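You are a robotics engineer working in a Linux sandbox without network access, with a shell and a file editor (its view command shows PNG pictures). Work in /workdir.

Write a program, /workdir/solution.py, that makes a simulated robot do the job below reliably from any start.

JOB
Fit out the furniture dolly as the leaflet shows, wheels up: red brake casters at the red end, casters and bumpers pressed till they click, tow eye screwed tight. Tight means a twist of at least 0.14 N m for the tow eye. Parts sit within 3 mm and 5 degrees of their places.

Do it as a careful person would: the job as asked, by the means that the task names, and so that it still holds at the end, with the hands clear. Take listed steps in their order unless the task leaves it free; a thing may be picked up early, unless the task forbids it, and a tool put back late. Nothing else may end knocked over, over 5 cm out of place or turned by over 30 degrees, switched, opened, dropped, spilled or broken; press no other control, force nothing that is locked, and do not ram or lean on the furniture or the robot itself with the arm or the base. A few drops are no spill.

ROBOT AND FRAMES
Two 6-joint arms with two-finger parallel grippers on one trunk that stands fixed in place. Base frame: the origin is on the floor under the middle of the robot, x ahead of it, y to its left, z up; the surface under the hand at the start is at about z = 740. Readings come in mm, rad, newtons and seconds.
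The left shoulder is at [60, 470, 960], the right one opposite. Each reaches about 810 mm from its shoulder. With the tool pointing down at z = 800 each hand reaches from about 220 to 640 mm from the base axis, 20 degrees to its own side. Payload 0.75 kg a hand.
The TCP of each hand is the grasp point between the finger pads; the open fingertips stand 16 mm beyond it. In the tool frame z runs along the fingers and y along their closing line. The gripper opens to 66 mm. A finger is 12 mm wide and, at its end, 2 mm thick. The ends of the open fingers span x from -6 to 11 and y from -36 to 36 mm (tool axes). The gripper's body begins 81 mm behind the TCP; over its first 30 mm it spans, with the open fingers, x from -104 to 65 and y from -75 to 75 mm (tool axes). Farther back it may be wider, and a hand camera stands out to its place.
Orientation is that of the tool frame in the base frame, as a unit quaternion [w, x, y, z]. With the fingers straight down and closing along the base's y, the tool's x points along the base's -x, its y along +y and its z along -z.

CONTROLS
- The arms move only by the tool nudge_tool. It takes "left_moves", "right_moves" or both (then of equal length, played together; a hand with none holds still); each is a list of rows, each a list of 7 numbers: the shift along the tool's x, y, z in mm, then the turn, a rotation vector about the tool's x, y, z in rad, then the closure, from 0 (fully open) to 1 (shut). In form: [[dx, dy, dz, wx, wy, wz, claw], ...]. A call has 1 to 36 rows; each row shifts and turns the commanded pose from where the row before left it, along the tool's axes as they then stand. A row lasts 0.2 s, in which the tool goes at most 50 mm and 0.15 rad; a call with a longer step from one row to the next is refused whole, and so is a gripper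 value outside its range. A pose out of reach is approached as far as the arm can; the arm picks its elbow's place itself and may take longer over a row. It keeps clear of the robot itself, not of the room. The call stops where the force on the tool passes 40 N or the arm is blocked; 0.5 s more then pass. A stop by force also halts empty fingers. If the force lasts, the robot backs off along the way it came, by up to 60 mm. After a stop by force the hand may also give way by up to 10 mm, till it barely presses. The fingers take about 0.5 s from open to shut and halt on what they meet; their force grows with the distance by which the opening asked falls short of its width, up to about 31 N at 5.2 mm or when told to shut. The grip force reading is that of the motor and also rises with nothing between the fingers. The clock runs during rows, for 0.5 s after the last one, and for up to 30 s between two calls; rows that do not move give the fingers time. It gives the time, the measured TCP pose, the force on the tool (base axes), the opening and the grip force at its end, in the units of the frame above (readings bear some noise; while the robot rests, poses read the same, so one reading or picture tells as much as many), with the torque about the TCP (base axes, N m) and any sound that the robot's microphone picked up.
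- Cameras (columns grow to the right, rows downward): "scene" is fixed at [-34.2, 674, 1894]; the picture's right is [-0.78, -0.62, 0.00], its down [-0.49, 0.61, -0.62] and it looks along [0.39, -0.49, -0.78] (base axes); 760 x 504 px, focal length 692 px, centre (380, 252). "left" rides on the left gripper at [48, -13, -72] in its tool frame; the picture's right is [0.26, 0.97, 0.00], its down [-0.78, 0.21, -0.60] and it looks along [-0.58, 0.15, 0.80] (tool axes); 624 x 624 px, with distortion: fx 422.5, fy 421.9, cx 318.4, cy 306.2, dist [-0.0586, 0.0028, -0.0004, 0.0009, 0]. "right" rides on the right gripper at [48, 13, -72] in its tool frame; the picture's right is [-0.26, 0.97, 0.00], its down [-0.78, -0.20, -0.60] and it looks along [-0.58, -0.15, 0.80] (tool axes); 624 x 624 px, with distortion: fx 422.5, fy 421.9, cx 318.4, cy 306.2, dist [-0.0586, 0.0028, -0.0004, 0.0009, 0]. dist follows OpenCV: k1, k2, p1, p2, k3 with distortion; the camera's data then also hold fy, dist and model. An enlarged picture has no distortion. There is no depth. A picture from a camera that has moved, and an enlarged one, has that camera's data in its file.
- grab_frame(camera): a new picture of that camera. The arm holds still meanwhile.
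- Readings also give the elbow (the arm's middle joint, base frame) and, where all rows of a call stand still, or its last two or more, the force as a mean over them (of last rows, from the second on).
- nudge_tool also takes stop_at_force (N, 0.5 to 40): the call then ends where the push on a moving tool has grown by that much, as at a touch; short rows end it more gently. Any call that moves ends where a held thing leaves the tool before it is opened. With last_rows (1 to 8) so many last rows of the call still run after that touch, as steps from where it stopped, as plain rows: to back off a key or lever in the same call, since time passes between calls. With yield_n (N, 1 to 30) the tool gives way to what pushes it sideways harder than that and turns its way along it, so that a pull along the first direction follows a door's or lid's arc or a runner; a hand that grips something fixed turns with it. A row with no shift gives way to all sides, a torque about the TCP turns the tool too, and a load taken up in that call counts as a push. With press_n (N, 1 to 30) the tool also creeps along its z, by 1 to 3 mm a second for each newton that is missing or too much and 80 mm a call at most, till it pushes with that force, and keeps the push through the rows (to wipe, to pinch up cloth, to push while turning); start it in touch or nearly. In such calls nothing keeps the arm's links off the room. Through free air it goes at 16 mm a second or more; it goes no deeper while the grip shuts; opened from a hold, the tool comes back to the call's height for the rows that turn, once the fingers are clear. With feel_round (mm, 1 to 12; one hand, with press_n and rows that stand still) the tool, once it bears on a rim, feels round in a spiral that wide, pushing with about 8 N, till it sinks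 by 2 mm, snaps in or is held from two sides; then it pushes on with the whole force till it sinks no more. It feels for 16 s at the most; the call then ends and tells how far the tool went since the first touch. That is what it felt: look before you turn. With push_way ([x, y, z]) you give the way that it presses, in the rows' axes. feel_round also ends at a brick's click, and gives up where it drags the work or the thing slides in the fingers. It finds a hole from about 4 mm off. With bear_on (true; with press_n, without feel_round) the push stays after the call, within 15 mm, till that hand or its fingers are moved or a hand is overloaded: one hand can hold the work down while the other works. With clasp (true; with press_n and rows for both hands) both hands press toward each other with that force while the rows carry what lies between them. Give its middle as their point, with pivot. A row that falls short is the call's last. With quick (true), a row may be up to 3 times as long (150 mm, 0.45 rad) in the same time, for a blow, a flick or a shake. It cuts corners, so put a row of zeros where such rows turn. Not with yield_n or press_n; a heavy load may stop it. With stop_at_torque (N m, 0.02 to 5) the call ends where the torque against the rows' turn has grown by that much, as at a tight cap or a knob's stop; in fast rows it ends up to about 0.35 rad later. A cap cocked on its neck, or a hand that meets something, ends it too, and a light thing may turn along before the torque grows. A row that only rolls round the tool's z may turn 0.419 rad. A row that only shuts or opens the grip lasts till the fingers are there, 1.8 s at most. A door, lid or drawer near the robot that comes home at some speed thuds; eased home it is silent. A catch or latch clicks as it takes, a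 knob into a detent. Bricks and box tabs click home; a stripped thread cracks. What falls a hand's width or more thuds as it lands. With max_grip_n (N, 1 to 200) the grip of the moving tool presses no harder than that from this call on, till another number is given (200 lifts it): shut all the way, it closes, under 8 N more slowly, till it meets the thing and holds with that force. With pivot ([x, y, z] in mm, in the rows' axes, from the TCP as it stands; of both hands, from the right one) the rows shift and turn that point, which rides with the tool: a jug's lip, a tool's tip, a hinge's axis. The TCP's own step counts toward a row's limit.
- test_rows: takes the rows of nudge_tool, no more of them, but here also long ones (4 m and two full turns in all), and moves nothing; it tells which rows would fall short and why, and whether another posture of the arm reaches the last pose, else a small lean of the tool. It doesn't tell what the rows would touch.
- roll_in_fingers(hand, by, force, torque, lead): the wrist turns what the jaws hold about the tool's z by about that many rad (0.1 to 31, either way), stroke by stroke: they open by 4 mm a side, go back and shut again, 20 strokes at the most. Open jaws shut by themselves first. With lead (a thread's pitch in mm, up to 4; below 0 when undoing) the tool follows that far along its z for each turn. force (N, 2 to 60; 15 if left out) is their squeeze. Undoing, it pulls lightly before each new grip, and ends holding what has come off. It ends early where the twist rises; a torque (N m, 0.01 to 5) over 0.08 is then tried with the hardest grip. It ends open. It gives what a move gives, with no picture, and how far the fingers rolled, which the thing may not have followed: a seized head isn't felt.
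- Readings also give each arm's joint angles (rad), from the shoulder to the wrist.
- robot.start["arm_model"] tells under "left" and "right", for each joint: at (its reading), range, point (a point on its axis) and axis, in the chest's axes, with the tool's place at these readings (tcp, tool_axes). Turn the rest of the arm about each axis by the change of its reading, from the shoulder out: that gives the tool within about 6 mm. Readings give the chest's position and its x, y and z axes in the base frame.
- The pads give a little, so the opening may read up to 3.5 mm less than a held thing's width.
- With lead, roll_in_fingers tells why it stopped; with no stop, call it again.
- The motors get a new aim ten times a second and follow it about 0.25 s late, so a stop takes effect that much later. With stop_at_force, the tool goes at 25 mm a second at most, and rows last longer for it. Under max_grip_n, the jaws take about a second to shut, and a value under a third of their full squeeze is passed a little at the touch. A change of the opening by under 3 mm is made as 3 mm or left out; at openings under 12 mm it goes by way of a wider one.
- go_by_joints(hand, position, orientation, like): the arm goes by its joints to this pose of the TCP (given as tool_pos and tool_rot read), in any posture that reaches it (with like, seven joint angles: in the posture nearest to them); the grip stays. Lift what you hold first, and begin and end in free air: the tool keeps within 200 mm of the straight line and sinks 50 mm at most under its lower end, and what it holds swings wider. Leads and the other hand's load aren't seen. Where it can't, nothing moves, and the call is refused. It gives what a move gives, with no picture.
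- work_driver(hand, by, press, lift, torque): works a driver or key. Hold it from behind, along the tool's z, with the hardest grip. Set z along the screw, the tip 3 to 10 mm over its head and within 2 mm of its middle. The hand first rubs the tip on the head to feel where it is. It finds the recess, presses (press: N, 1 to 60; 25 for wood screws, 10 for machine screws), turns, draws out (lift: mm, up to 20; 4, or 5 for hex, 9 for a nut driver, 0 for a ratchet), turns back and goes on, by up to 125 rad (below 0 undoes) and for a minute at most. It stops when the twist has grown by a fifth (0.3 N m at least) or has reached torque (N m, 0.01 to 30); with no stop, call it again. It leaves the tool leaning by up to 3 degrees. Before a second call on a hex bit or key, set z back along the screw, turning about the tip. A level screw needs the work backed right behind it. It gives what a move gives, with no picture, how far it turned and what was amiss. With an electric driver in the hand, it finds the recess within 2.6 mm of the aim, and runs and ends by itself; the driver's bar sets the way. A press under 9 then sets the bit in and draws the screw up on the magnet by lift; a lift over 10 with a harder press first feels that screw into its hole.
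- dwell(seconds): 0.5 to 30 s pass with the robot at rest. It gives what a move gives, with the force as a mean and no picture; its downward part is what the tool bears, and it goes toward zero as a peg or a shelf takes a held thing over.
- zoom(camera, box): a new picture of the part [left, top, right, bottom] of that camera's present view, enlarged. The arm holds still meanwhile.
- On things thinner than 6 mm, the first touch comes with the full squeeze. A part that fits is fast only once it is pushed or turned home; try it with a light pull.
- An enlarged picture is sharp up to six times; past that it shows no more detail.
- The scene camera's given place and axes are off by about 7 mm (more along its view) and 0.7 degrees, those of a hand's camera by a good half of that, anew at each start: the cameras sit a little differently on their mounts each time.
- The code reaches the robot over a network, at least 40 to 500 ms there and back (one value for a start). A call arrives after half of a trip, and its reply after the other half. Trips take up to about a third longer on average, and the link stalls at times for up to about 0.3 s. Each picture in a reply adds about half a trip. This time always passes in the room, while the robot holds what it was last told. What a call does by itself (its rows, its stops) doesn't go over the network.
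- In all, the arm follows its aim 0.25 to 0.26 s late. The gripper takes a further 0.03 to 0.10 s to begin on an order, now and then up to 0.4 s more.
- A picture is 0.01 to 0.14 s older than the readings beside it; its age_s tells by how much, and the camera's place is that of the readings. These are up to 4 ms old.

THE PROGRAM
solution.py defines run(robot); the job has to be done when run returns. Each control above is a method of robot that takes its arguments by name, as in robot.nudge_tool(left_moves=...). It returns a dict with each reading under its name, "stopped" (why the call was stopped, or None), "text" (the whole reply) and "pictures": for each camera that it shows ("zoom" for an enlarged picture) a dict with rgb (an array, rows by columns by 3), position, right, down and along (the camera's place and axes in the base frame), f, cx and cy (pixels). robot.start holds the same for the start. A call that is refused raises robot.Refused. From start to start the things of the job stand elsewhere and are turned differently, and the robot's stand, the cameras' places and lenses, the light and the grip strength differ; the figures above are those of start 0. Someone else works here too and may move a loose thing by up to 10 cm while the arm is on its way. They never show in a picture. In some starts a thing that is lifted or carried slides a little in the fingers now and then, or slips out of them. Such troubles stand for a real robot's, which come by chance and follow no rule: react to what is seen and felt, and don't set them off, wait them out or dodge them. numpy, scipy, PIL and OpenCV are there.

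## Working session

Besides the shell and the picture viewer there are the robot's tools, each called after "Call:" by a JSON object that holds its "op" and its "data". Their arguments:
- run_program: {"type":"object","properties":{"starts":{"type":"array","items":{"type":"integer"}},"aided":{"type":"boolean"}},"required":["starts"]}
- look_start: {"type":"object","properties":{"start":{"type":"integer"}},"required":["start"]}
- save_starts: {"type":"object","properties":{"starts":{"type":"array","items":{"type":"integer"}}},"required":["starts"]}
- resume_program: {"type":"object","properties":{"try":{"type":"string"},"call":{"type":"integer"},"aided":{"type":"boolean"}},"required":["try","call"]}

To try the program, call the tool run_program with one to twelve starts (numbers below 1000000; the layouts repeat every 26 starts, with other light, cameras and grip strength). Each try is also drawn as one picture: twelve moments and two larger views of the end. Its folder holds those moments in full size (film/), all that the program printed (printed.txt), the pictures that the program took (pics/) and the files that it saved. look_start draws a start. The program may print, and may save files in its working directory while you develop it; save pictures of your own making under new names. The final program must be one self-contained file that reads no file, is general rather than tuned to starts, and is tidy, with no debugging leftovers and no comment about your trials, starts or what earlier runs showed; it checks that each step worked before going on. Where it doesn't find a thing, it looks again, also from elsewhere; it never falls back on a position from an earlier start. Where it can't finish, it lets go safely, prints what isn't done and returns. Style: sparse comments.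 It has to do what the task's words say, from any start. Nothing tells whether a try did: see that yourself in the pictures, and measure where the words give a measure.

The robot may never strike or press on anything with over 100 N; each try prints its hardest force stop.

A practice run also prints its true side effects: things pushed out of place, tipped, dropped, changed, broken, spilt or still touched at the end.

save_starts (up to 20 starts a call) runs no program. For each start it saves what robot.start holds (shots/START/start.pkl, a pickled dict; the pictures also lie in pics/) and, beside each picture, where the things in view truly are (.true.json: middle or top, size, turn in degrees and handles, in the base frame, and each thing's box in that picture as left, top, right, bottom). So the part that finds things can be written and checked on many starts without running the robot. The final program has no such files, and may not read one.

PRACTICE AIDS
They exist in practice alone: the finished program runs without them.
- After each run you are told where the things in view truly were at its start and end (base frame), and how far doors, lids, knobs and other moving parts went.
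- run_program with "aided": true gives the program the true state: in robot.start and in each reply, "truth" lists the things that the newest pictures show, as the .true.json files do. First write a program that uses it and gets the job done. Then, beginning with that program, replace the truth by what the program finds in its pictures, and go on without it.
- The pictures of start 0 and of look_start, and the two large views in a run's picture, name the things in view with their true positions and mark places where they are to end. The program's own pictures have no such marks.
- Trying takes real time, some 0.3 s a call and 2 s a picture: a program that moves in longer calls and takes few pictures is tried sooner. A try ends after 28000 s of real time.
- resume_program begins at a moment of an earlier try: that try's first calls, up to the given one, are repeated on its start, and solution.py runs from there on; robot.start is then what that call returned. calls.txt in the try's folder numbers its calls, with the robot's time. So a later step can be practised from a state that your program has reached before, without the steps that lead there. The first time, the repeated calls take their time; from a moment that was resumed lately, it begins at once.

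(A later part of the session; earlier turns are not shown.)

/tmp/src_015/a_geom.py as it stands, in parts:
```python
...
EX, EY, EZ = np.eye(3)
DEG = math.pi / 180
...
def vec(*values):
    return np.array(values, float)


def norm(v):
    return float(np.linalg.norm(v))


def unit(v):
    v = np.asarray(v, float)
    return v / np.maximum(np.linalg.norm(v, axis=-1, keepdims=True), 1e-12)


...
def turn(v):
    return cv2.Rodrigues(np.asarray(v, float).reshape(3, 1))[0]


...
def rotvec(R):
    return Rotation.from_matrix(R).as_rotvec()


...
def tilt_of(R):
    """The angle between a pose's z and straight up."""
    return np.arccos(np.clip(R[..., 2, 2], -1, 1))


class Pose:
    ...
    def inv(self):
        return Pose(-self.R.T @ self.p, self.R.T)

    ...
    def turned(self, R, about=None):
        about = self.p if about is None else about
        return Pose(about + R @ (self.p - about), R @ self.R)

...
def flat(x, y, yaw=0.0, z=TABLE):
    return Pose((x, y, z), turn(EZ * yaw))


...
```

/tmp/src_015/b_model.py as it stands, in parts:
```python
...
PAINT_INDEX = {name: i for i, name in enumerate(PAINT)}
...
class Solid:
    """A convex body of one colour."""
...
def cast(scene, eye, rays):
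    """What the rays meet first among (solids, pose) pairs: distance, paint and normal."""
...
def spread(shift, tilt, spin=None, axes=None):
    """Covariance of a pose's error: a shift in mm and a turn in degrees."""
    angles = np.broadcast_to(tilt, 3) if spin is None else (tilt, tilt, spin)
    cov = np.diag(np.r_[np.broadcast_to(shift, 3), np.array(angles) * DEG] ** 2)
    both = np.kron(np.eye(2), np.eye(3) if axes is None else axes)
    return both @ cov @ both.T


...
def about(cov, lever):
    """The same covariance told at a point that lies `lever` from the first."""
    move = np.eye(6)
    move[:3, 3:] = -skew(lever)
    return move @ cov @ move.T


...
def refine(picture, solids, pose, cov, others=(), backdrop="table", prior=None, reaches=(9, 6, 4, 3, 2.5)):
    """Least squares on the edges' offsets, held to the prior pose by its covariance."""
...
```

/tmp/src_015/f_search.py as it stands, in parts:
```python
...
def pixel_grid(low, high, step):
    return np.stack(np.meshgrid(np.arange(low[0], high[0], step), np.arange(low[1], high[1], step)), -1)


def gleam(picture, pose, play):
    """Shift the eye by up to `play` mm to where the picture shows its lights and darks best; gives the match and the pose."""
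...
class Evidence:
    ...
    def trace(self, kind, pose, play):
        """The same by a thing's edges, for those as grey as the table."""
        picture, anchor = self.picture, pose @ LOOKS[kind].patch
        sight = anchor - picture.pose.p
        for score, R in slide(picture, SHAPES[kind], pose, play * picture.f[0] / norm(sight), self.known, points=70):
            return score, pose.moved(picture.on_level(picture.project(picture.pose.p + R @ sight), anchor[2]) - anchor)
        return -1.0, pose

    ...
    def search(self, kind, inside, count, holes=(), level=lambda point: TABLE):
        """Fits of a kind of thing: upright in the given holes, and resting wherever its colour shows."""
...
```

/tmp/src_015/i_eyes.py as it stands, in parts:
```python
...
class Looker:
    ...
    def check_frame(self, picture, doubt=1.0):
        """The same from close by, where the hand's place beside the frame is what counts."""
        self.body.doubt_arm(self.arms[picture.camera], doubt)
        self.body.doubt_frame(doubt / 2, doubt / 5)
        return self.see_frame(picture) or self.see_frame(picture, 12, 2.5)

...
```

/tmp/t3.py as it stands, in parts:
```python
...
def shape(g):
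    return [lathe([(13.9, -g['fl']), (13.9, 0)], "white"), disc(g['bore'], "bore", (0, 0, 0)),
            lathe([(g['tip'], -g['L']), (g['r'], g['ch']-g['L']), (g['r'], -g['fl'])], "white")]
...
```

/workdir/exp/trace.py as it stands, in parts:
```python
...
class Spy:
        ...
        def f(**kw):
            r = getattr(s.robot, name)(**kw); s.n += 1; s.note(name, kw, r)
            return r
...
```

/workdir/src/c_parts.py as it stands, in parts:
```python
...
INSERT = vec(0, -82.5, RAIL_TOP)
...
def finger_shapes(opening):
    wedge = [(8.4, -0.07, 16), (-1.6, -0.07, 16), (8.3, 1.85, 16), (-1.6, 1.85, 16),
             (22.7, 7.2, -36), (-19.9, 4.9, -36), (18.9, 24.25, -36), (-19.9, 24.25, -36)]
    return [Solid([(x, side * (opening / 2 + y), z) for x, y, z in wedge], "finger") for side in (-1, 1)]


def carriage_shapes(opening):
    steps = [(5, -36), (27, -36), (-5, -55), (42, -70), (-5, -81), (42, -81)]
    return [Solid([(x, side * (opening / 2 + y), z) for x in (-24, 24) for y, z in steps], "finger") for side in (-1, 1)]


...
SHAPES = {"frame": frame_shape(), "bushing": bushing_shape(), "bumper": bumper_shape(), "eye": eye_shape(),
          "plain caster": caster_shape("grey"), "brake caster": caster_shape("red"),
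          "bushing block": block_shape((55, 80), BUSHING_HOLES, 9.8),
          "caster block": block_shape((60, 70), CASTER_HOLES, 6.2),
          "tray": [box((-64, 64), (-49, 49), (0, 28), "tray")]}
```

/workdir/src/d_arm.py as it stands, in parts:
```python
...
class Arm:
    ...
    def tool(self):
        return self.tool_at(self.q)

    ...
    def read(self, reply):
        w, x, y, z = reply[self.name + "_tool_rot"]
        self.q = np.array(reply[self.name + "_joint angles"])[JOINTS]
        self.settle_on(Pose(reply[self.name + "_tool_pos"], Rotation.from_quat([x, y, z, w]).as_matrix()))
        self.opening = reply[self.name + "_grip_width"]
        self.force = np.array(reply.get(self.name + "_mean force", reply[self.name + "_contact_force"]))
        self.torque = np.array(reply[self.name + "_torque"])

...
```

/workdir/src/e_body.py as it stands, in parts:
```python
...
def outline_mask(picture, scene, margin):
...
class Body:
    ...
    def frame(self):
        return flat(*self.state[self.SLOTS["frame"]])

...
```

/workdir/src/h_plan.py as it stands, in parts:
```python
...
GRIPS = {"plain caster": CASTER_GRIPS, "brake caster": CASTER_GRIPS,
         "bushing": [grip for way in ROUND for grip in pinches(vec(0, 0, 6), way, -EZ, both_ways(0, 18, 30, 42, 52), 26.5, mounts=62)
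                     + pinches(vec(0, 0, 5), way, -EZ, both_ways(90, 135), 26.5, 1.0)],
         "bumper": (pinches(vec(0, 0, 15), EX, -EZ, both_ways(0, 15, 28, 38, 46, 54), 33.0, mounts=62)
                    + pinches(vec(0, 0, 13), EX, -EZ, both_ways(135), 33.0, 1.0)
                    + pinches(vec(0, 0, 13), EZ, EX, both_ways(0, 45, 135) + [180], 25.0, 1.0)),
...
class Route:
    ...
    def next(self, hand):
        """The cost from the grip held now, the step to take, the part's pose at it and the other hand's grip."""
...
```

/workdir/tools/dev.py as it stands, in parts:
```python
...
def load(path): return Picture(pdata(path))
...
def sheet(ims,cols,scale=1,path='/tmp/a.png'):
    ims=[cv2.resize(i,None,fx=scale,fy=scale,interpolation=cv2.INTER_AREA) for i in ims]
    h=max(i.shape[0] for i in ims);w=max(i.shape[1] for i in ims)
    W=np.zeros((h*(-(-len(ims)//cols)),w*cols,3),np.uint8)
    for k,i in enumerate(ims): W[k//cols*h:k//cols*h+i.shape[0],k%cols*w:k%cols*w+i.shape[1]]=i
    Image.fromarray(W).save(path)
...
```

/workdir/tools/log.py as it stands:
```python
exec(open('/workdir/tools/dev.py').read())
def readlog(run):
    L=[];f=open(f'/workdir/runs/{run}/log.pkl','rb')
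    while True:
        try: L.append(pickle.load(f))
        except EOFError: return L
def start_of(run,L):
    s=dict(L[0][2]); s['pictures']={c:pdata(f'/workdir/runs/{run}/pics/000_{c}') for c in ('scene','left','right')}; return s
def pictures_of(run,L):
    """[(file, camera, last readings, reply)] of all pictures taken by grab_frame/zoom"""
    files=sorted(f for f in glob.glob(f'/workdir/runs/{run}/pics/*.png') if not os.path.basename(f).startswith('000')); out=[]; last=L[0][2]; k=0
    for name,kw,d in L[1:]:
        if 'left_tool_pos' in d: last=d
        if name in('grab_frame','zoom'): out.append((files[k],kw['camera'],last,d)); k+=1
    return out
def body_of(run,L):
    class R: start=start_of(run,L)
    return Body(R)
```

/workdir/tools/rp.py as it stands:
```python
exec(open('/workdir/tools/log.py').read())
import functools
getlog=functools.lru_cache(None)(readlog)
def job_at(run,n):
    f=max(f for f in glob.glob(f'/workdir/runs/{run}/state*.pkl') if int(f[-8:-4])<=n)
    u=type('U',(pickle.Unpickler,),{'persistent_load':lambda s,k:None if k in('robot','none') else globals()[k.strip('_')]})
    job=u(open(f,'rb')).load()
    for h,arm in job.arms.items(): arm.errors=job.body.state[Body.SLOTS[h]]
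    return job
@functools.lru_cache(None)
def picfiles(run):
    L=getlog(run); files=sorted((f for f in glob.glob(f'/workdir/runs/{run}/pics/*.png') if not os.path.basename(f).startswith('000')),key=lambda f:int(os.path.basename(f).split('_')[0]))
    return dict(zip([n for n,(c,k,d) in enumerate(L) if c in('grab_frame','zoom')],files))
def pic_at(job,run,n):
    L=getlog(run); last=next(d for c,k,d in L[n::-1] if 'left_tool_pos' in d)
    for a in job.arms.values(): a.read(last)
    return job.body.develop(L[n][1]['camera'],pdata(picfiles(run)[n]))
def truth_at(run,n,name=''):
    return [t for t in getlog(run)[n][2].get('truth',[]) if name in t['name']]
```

```bash
cd /workdir && cat tools/dev.py | head -50; cat > /tmp/ey.py <<'EOF'
exec(open('/workdir/tools/rp.py').read())
import re
out=[]
for s in (12,9,3,0,4,6):
    run=f'017_start{s}'; L=getlog(run); T=open(f'runs/{run}/trace.txt').read().split('\n')
    n0=next(int(l.split()[0]) for l in T if 'take eye' in l); n1=next(int(l.split()[0]) for l in T if 'X bushing' in l or 'tighten' in l)
    job=job_at(run,n0)
    for n in range(n0,n1):
        if L[n][0]=='grab_frame' and L[n][1]['camera']=='left':
            p=pic_at(job,run,n)
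            if 5.5<p.opening<7.5:
                e=truth_at(run,n,'tow eye'); f=truth_at(run,n,'frame')
                if not e: continue
                seen=False
                if f and norm(p.tool.p[:2]-(job.body.frame@INSERT)[:2])<60:
                    job.world.things=[t for t in job.world.things if t.kind!='eye']
                    seen=job.check_frame(p,2.0)
                p.blurs.clear()
                out.append(dict(s=s,n=n,pic=p,eye=e[0],frame=f[0] if f else None,F=job.body.frame if seen else None))
    print(s,len(out))
pickle.dump(out,open('/tmp/eyes.pkl','wb'))
EOF
python3 /tmp/ey.py
```

```text
import glob,json,pickle,sys,time,os
from PIL import Image
for _f in sorted(glob.glob(os.environ.get('SRC','/workdir/src')+'/[a-z]_*.py')): exec(compile(open(_f).read(),_f,'exec'))
np.set_printoptions(precision=2,suppress=True,linewidth=220)
def pdata(path):
    path=path.replace('.png',''); j=json.load(open(path+'.json')); j['rgb']=np.array(Image.open(path+'.png').convert('RGB')); return j
def load(path): return Picture(pdata(path))
def draw(pic,items,scale=1,img=None,others=()):
    img=cv2.resize(np.clip(pic.rgb,0,255).astype(np.uint8),None,fx=scale,fy=scale,interpolation=cv2.INTER_CUBIC) if img is None else img
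    for it in items:
        solids,pose=it[:2]; col=it[2] if len(it)>2 else (0,255,0)
        e=Edges(pic,solids,pose,others,3.0)
        for p,l in zip(e.pixels,e.loose):
            x,y=np.rint((p+.5)*scale-.5).astype(int)
            img[max(y,0):y+2,max(x,0):x+2]=(0,200,255) if l else col
    return img
def sheet(ims,cols,scale=1,path='/tmp/a.png'):
    ims=[cv2.resize(i,None,fx=scale,fy=scale,interpolation=cv2.INTER_AREA) for i in ims]
    h=max(i.shape[0] for i in ims);w=max(i.shape[1] for i in ims)
    W=np.zeros((h*(-(-len(ims)//cols)),w*cols,3),np.uint8)
    for k,i in enumerate(ims): W[k//cols*h:k//cols*h+i.shape[0],k%cols*w:k%cols*w+i.shape[1]]=i
    Image.fromarray(W).save(path)
def qR(q): return Rotation.from_quat([q[1],q[2],q[3],q[0]]).as_matrix()
def truth(s):
    T={}
    for c in('scene','left','right'):
        for t in json.load(open(f'/workdir/shots/{s}/pics/000_{c}.true.json'))['things']: T[(t['name'],tuple(t['centre']))]=t
    return list(T.values())
def darkmask(p,k=21):
    p.hidden=cv2.dilate(cv2.morphologyEx(((p.rgb.max(2)<62)&(np.ptp(p.rgb,axis=2)<14)).astype(np.uint8),cv2.MORPH_OPEN,np.ones((k,k),np.uint8)),np.ones((9,9),np.uint8))>0
def merit(pic,solids,pose,others=(),backdrop='table'):
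    e=Edges(pic,solids,pose,others,1.5,backdrop)
    if not len(e.points): return 0,0
    v=np.clip(e.response(pic,e.pixels[:,None],1.0)[:,0],0,2)
    return float(v@e.weight),float(e.weight@pic.shows(e.pixels))
def tune(shape,g,views,steps,rounds=2,cov=None):
    # views: list of [pic,pose,others]
    for r in range(rounds):
        for k,st in steps.items():
            vals=g[k]+st*np.arange(-4,5); sc=[]
            for v in vals:
                S=shape({**g,k:v}); m=np.array([merit(p,S,P,o) for p,P,o in views]).sum(0); sc.append(m[0]-0.5*m[1])
            sc=ndimage.gaussian_filter1d(np.array(sc),0.8,mode='nearest'); i=sc.argmax(); d=0
            if 0<i<8: d=.5*(sc[i+1]-sc[i-1])/(2*sc[i]-sc[i-1]-sc[i+1])
            g[k]=round(float(vals[i]+d*st),2)
        S=shape(g)
        for v in views: v[1]=refine(v[0],S,v[1],spread(10,4) if cov is None else cov,v[2],reaches=(4,3,2.5)).pose
        print(g,flush=True)
    return g
12 44
9 63
3 112
0 156
4 159
6 174
```

```bash
cd /workdir && cat > /tmp/ey2.py <<'EOF'
exec(open('/workdir/tools/rp.py').read())
D=pickle.load(open('/tmp/eyes.pkl','rb'))
def outline(pic,solids,pose,others,img,scale,col):
    px=pixel_grid((0,0),pic.size,1.0/1)[150:480,150:450]
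    rays=unit(pic.rays(px.reshape(-1,2)))@pic.pose.R.T
    d,paint,_=cast([(solids,pose),*others],pic.pose.p,rays); 
    m=np.zeros(pic.rgb.shape[:2],np.uint8); m[150:480,150:450]=(np.isfinite(d)&(paint!=PAINT_INDEX['finger'])).reshape(px.shape[:2])*255
    m=cv2.resize(cv2.GaussianBlur(m,(0,0),.7),None,fx=scale,fy=scale,interpolation=cv2.INTER_LINEAR)>127
    e=m&~ndimage.binary_erosion(m); e&=(np.indices(e.shape).sum(0)//3)%2==0; img[e]=col
ims=[]
seen=set()
for d in D:
    if d['F'] is not None and d['eye']['centre'][2]<=803 and d['eye']['tilt']==0 and d['s'] not in seen:
        seen.add(d['s']); p=d['pic']; ax=d['F']@INSERT
        pose=flat(*ax[:2],p.tool.yaw,ax[2]+d['eye']['centre'][2]-795.7); ih=p.tool.inv()@pose
        print(d['s'],d['n'],ih.p,rotvec(ih.R@np.diag([1,-1,-1]))/DEG,p.opening)
        img=cv2.resize(np.clip(255*(p.rgb/255)**.7,0,255).astype(np.uint8),None,fx=2.5,fy=2.5,interpolation=cv2.INTER_CUBIC)
        outline(p,SHAPES['eye'],pose,[(finger_shapes(p.opening),p.tool)],img,2.5,(0,255,0))
        ims.append(img[165*5//2:405*5//2,260*5//2:385*5//2])
sheet(ims,5)
EOF
python3 /tmp/ey2.py
```

```text
12 36 [ 0.27 -0.01 23.57] [0.05 0.05 0.  ] 6.9
9 76 [-1.86  8.54 23.74] [-0.03 -0.02  0.  ] 6.8
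3 38 [-3.06 -0.31 23.26] [ 0.48 -1.28 -0.01] 6.9
0 71 [ 2.79 -2.46 22.4 ] [0.06 0.32 0.  ] 6.9
6 123 [-0.46 -0.31 22.58] [-0.02 -0.06  0.  ] 7.0
```

View /tmp/a.png

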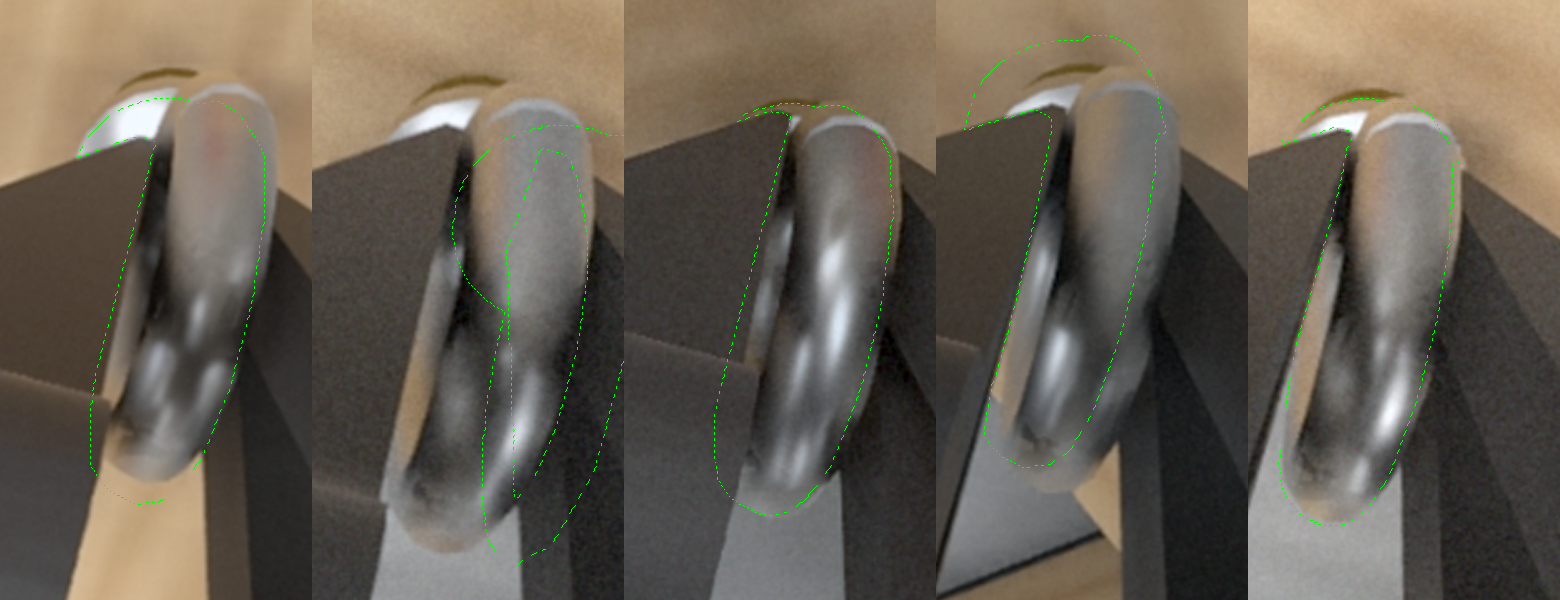

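```bash
cd /workdir && python3 - <<'EOF'
import re,glob,numpy as np
for f in sorted(glob.glob('runs/01[57]_*/trace.txt')):
    T=open(f).read().split('\n'); res=[]; tot=0
    for i,l in enumerate(T):
        if re.search(r'  approach | set_down | grip \[',l):
            # next in-hand fits
            for m in T[i+1:i+5]:
                g=re.search(r'^\s*(\d+).*\. (bushing|bumper|plain caster|brake caster|eye) (\d\.\d+)/\d+ moved \[(.*?)\] (\d+)deg true(\[.*\])/(\d+)',m)
                if g:
                    mv=np.array(g[4].split(),float); tot+=1
                    if float(g[3])>0.6 and (np.linalg.norm(mv)>3.2 or int(g[5])>4): res.append('%s%s %s %s %sdeg t%s'%('G' if 'grip' in l else 'A',g[1],g[2][:6],np.round(mv).astype(int).tolist(),g[5],g[7]))
                    break
    print(f[5:16],tot,'; '.join(res)[:600])
EOF
```

```text
015_start1/ 23 G227 eye [-1, 0, -2] 82deg t0
015_start12 8 A120 eye [0, 0, 0] 6deg t2
015_start2/ 36 G193 eye [1, 0, -4] 65deg t0; G404 bushin [0, -2, 4] 3deg t4
015_start3/ 41 G184 eye [0, 0, -3] 65deg t0; A318 bushin [0, -1, -4] 4deg t4; G341 bushin [-2, -2, -3] 0deg t1; A656 bushin [0, -2, -3] 2deg t1
015_start7/ 35 G250 eye [0, 0, -3] 73deg t0
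015_start9/ 8 G145 eye [3, 1, 2] 2deg t0
017_start0/ 20 G284 eye [-1, -1, -2] 93deg t0
017_start12 12 G249 eye [0, 0, -3] 3deg t0
017_start3/ 17 
017_start4/ 31 
017_start6/ 30 
017_start9/ 23 G209 eye [-1, 0, -3] 25deg t0
```

```bash
cd /workdir && sed -n 1,24p src/b_model.py && cat > /tmp/ey3.py <<'EOF'
exec(open('/workdir/tools/rp.py').read())
D=pickle.load(open('/tmp/eyes.pkl','rb'))
def outline(pic,solids,pose,others,img,scale,col):
    px=pixel_grid((0,0),pic.size,1.0/1)[140:440,230:410]
    rays=unit(pic.rays(px.reshape(-1,2)))@pic.pose.R.T
    d,paint,_=cast([(solids,pose),*others],pic.pose.p,rays); 
    m=np.zeros(pic.rgb.shape[:2],np.uint8); m[140:440,230:410]=(np.isfinite(d)&(paint!=PAINT_INDEX['finger'])).reshape(px.shape[:2])*255
    m=cv2.resize(cv2.GaussianBlur(m,(0,0),.7),None,fx=scale,fy=scale,interpolation=cv2.INTER_LINEAR)>127
    e=m&~ndimage.binary_erosion(m); e&=(np.indices(e.shape).sum(0)//3)%2==0; img[e]=col
grip=GRIPS['eye'][0]
def fit_eye(p,F,expected):
    fingers=[Solid(s.corners,'black') for s in finger_shapes(p.opening)]
    near=0 if p.camera=='left' else 1
    p.hidden=outline_mask(p,[([fingers[near],carriage_shapes(p.opening)[near]],p.tool)],3)
    others=[(fingers,p.tool)]+([(SHAPES['frame'],F)] if F is not None else [])
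    pinch=expected@vec(0,0,8); axes=p.tool.R
    cov=about(spread((1.2,.5,1.2),(2,5,1),axes=axes),expected.p-pinch)
    guesses=[expected.turned(turn(axes[:,1]*a*DEG),pinch) for a in range(-24,25,4)]
    g=[gleam(p,q,1.5) for q in guesses]; k=int(np.argmax([m for m,_ in g]))
    fit=refine(p,SHAPES['eye'],g[k][1],cov,others,reaches=(5,4,3,2.5),prior=guesses[k])
    return fit,g[k][0],-24+4*k
if __name__=='__main__':
  ims=[]
  for d in D[::9]:
    p=d['pic']; expected=p.tool@grip.tool.inv()
    fit,m,a=fit_eye(p,d['F'],expected); ih=p.tool.inv()@fit.pose; r=rotvec(ih.R@grip.tool.R)/DEG
    print(d['s'],d['n'],'gleam %.2f@%d'%(m,a),'edges %.2f/%d'%(fit.score,fit.count),'tip',ih@(-EZ*11),r,'tilt true',d['eye']['tilt'],'fit %.0f'%(tilt_of(fit.pose.R)/DEG))
    img=cv2.resize(np.clip(255*(p.rgb/255)**.7,0,255).astype(np.uint8),None,fx=1.5,fy=1.5,interpolation=cv2.INTER_CUBIC)
    outline(p,SHAPES['eye'],fit.pose,[(finger_shapes(p.opening),p.tool)],img,1.5,(0,255,0))
    ims.append(img[150*3//2:420*3//2,270*3//2:380*3//2])
  sheet(ims,10)
EOF
python3 /tmp/ey3.py
```

```text
# ---------------------------------------------------------------- shapes

PAINT = {"table": (140, 140, 140), "wood": (206, 167, 121), "red": (185, 73, 71), "hole": (39, 26, 15),
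         "white": (238, 236, 232), "black": (58, 58, 61), "void": (14, 14, 14), "yellow": (229, 193, 67),
         "grey": (110, 112, 117), "hub": (54, 54, 55), "block": (146, 114, 91), "screw": (195, 196, 199),
         "steel": (140, 133, 127), "brass": (180, 150, 70), "bore": (103, 99, 94), "finger": (26, 26, 28),
         "tray": (82, 83, 89)}
PAINT_INDEX = {name: i for i, name in enumerate(PAINT)}
COLOURS = np.array(list(PAINT.values()), float)
DARK = [PAINT_INDEX[name] for name in ("hole", "black", "void", "finger", "hub")]
SHINY = [PAINT_INDEX[name] for name in ("steel", "brass")]


def rebound(rays, normal):
    """How steeply rays rise once a mirror has turned them."""
    return rays[..., 2] - 2 * np.sum(rays * normal, -1) * normal[..., 2]


def shaded(paint, normal):
    return COLOURS[paint] * (0.6 + 0.4 * np.clip(normal[..., 2:], 0, 1))


12 28 gleam 0.23@-12 edges 0.36/43 tip [-0.43  0.46 33.31] [-1.45 -7.18  0.08] tilt true 0 fit 8
12 53 gleam 0.28@-12 edges 0.69/50 tip [-3.21  0.72 32.27] [ -1.56 -10.07   0.73] tilt true 0 fit 10
12 82 gleam 0.26@-24 edges 0.16/15 tip [-8.04  0.4  30.87] [ -0.41 -26.95   0.43] tilt true 0 fit 27
12 113 gleam 0.26@-24 edges 0.13/12 tip [-7.73  0.08 30.8 ] [  0.15 -24.97   0.2 ] tilt true 0 fit 24
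12 142 gleam 0.26@-24 edges 0.12/11 tip [-7.73  0.15 30.87] [ -0.37 -23.4    0.16] tilt true 0 fit 23
9 70 gleam 0.33@-16 edges 0.75/61 tip [-7.16 -0.2  31.48] [ -0.58 -14.89  -0.25] tilt true 0 fit 15
9 98 gleam 0.29@-8 edges 0.43/61 tip [ 0.33  0.13 33.11] [ 0.44 -5.76  0.53] tilt true 1 fit 6
3 27 gleam 0.25@-24 edges 0.27/33 tip [-6.38 -0.4  31.25] [  1.02 -25.4   -0.19] tilt true 0 fit 26
3 54 gleam 0.31@-24 edges 0.04/4 tip [-7.76 -0.03 30.63] [  1.46 -27.38   0.68] tilt true 29 fit 51
3 83 gleam 0.33@-24 edges 0.14/13 tip [-8.13 -0.08 30.84] [  0.04 -28.52  -0.15] tilt true 27 fit 43
3 111 gleam 0.24@-24 edges 0.13/11 tip [-9.51  0.37 31.02] [ -2.69 -28.86   0.04] tilt true 35 fit 47
3 141 gleam 0.20@-24 edges 0.13/11 tip [-6.93  0.65 30.21] [  1.12 -26.7    0.76] tilt true 74 fit 50
3 197 gleam 0.21@-24 edges 0.18/18 tip [-5.06  1.01 31.09] [  0.15 -23.72   0.27] tilt true 104 fit 47
0 76 gleam 0.31@-24 edges 0.26/31 tip [-5.86 -0.46 31.57] [  0.83 -23.05  -0.32] tilt true 0 fit 24
0 107 gleam 0.31@-24 edges 0.28/35 tip [-5.74 -0.47 31.51] [  1.11 -22.77  -0.39] tilt true 0 fit 23
0 135 gleam 0.33@-12 edges 0.28/33 tip [-1.8   0.03 32.56] [ 0.65 -9.99  0.19] tilt true 0 fit 9
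0 163 gleam 0.31@-24 edges 0.15/17 tip [-6.7  -0.22 30.98] [  1.5  -24.88   0.15] tilt true 1 fit 25
0 190 gleam 0.31@-16 edges 0.19/19 tip [-4.59 -0.28 32.  ] [  0.47 -15.32  -0.33] tilt true 0 fit 16
6 123 gleam 0.35@-8 edges 0.31/40 tip [-1.11 -0.44 32.33] [ 3.   -9.1   0.42] tilt true 0 fit 10
6 160 gleam 0.38@-24 edges 0.19/25 tip [-5.72  0.03 31.02] [  2.22 -21.72  -0.42] tilt true 33 fit 44
```

View /tmp/a.png

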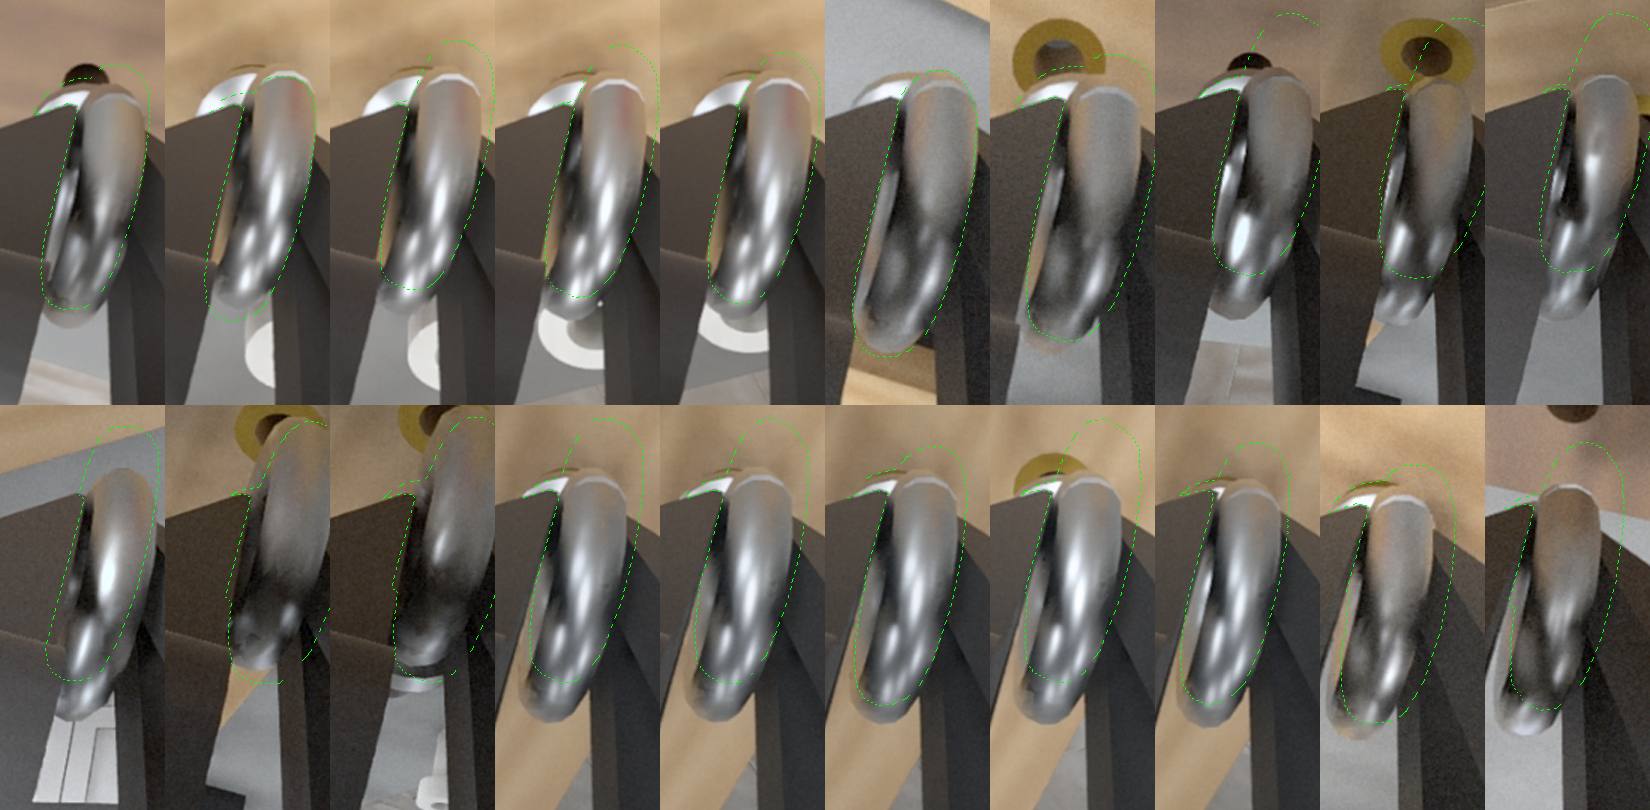

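```bash
cd /workdir; wc -l src/*; ls
```

```text
   159 src/a_geom.py
   258 src/b_model.py
    87 src/c_parts.py
   172 src/d_arm.py
   203 src/e_body.py
   202 src/f_search.py
   236 src/g_world.py
   356 src/h_plan.py
   303 src/i_eyes.py
   386 src/j_hands.py
   158 src/k_job.py
  2520 total
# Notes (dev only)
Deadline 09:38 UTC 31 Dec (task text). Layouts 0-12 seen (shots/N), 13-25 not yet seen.
__pycache__
exp
pics
runs
shots
solution.py
src
start0
tools
```

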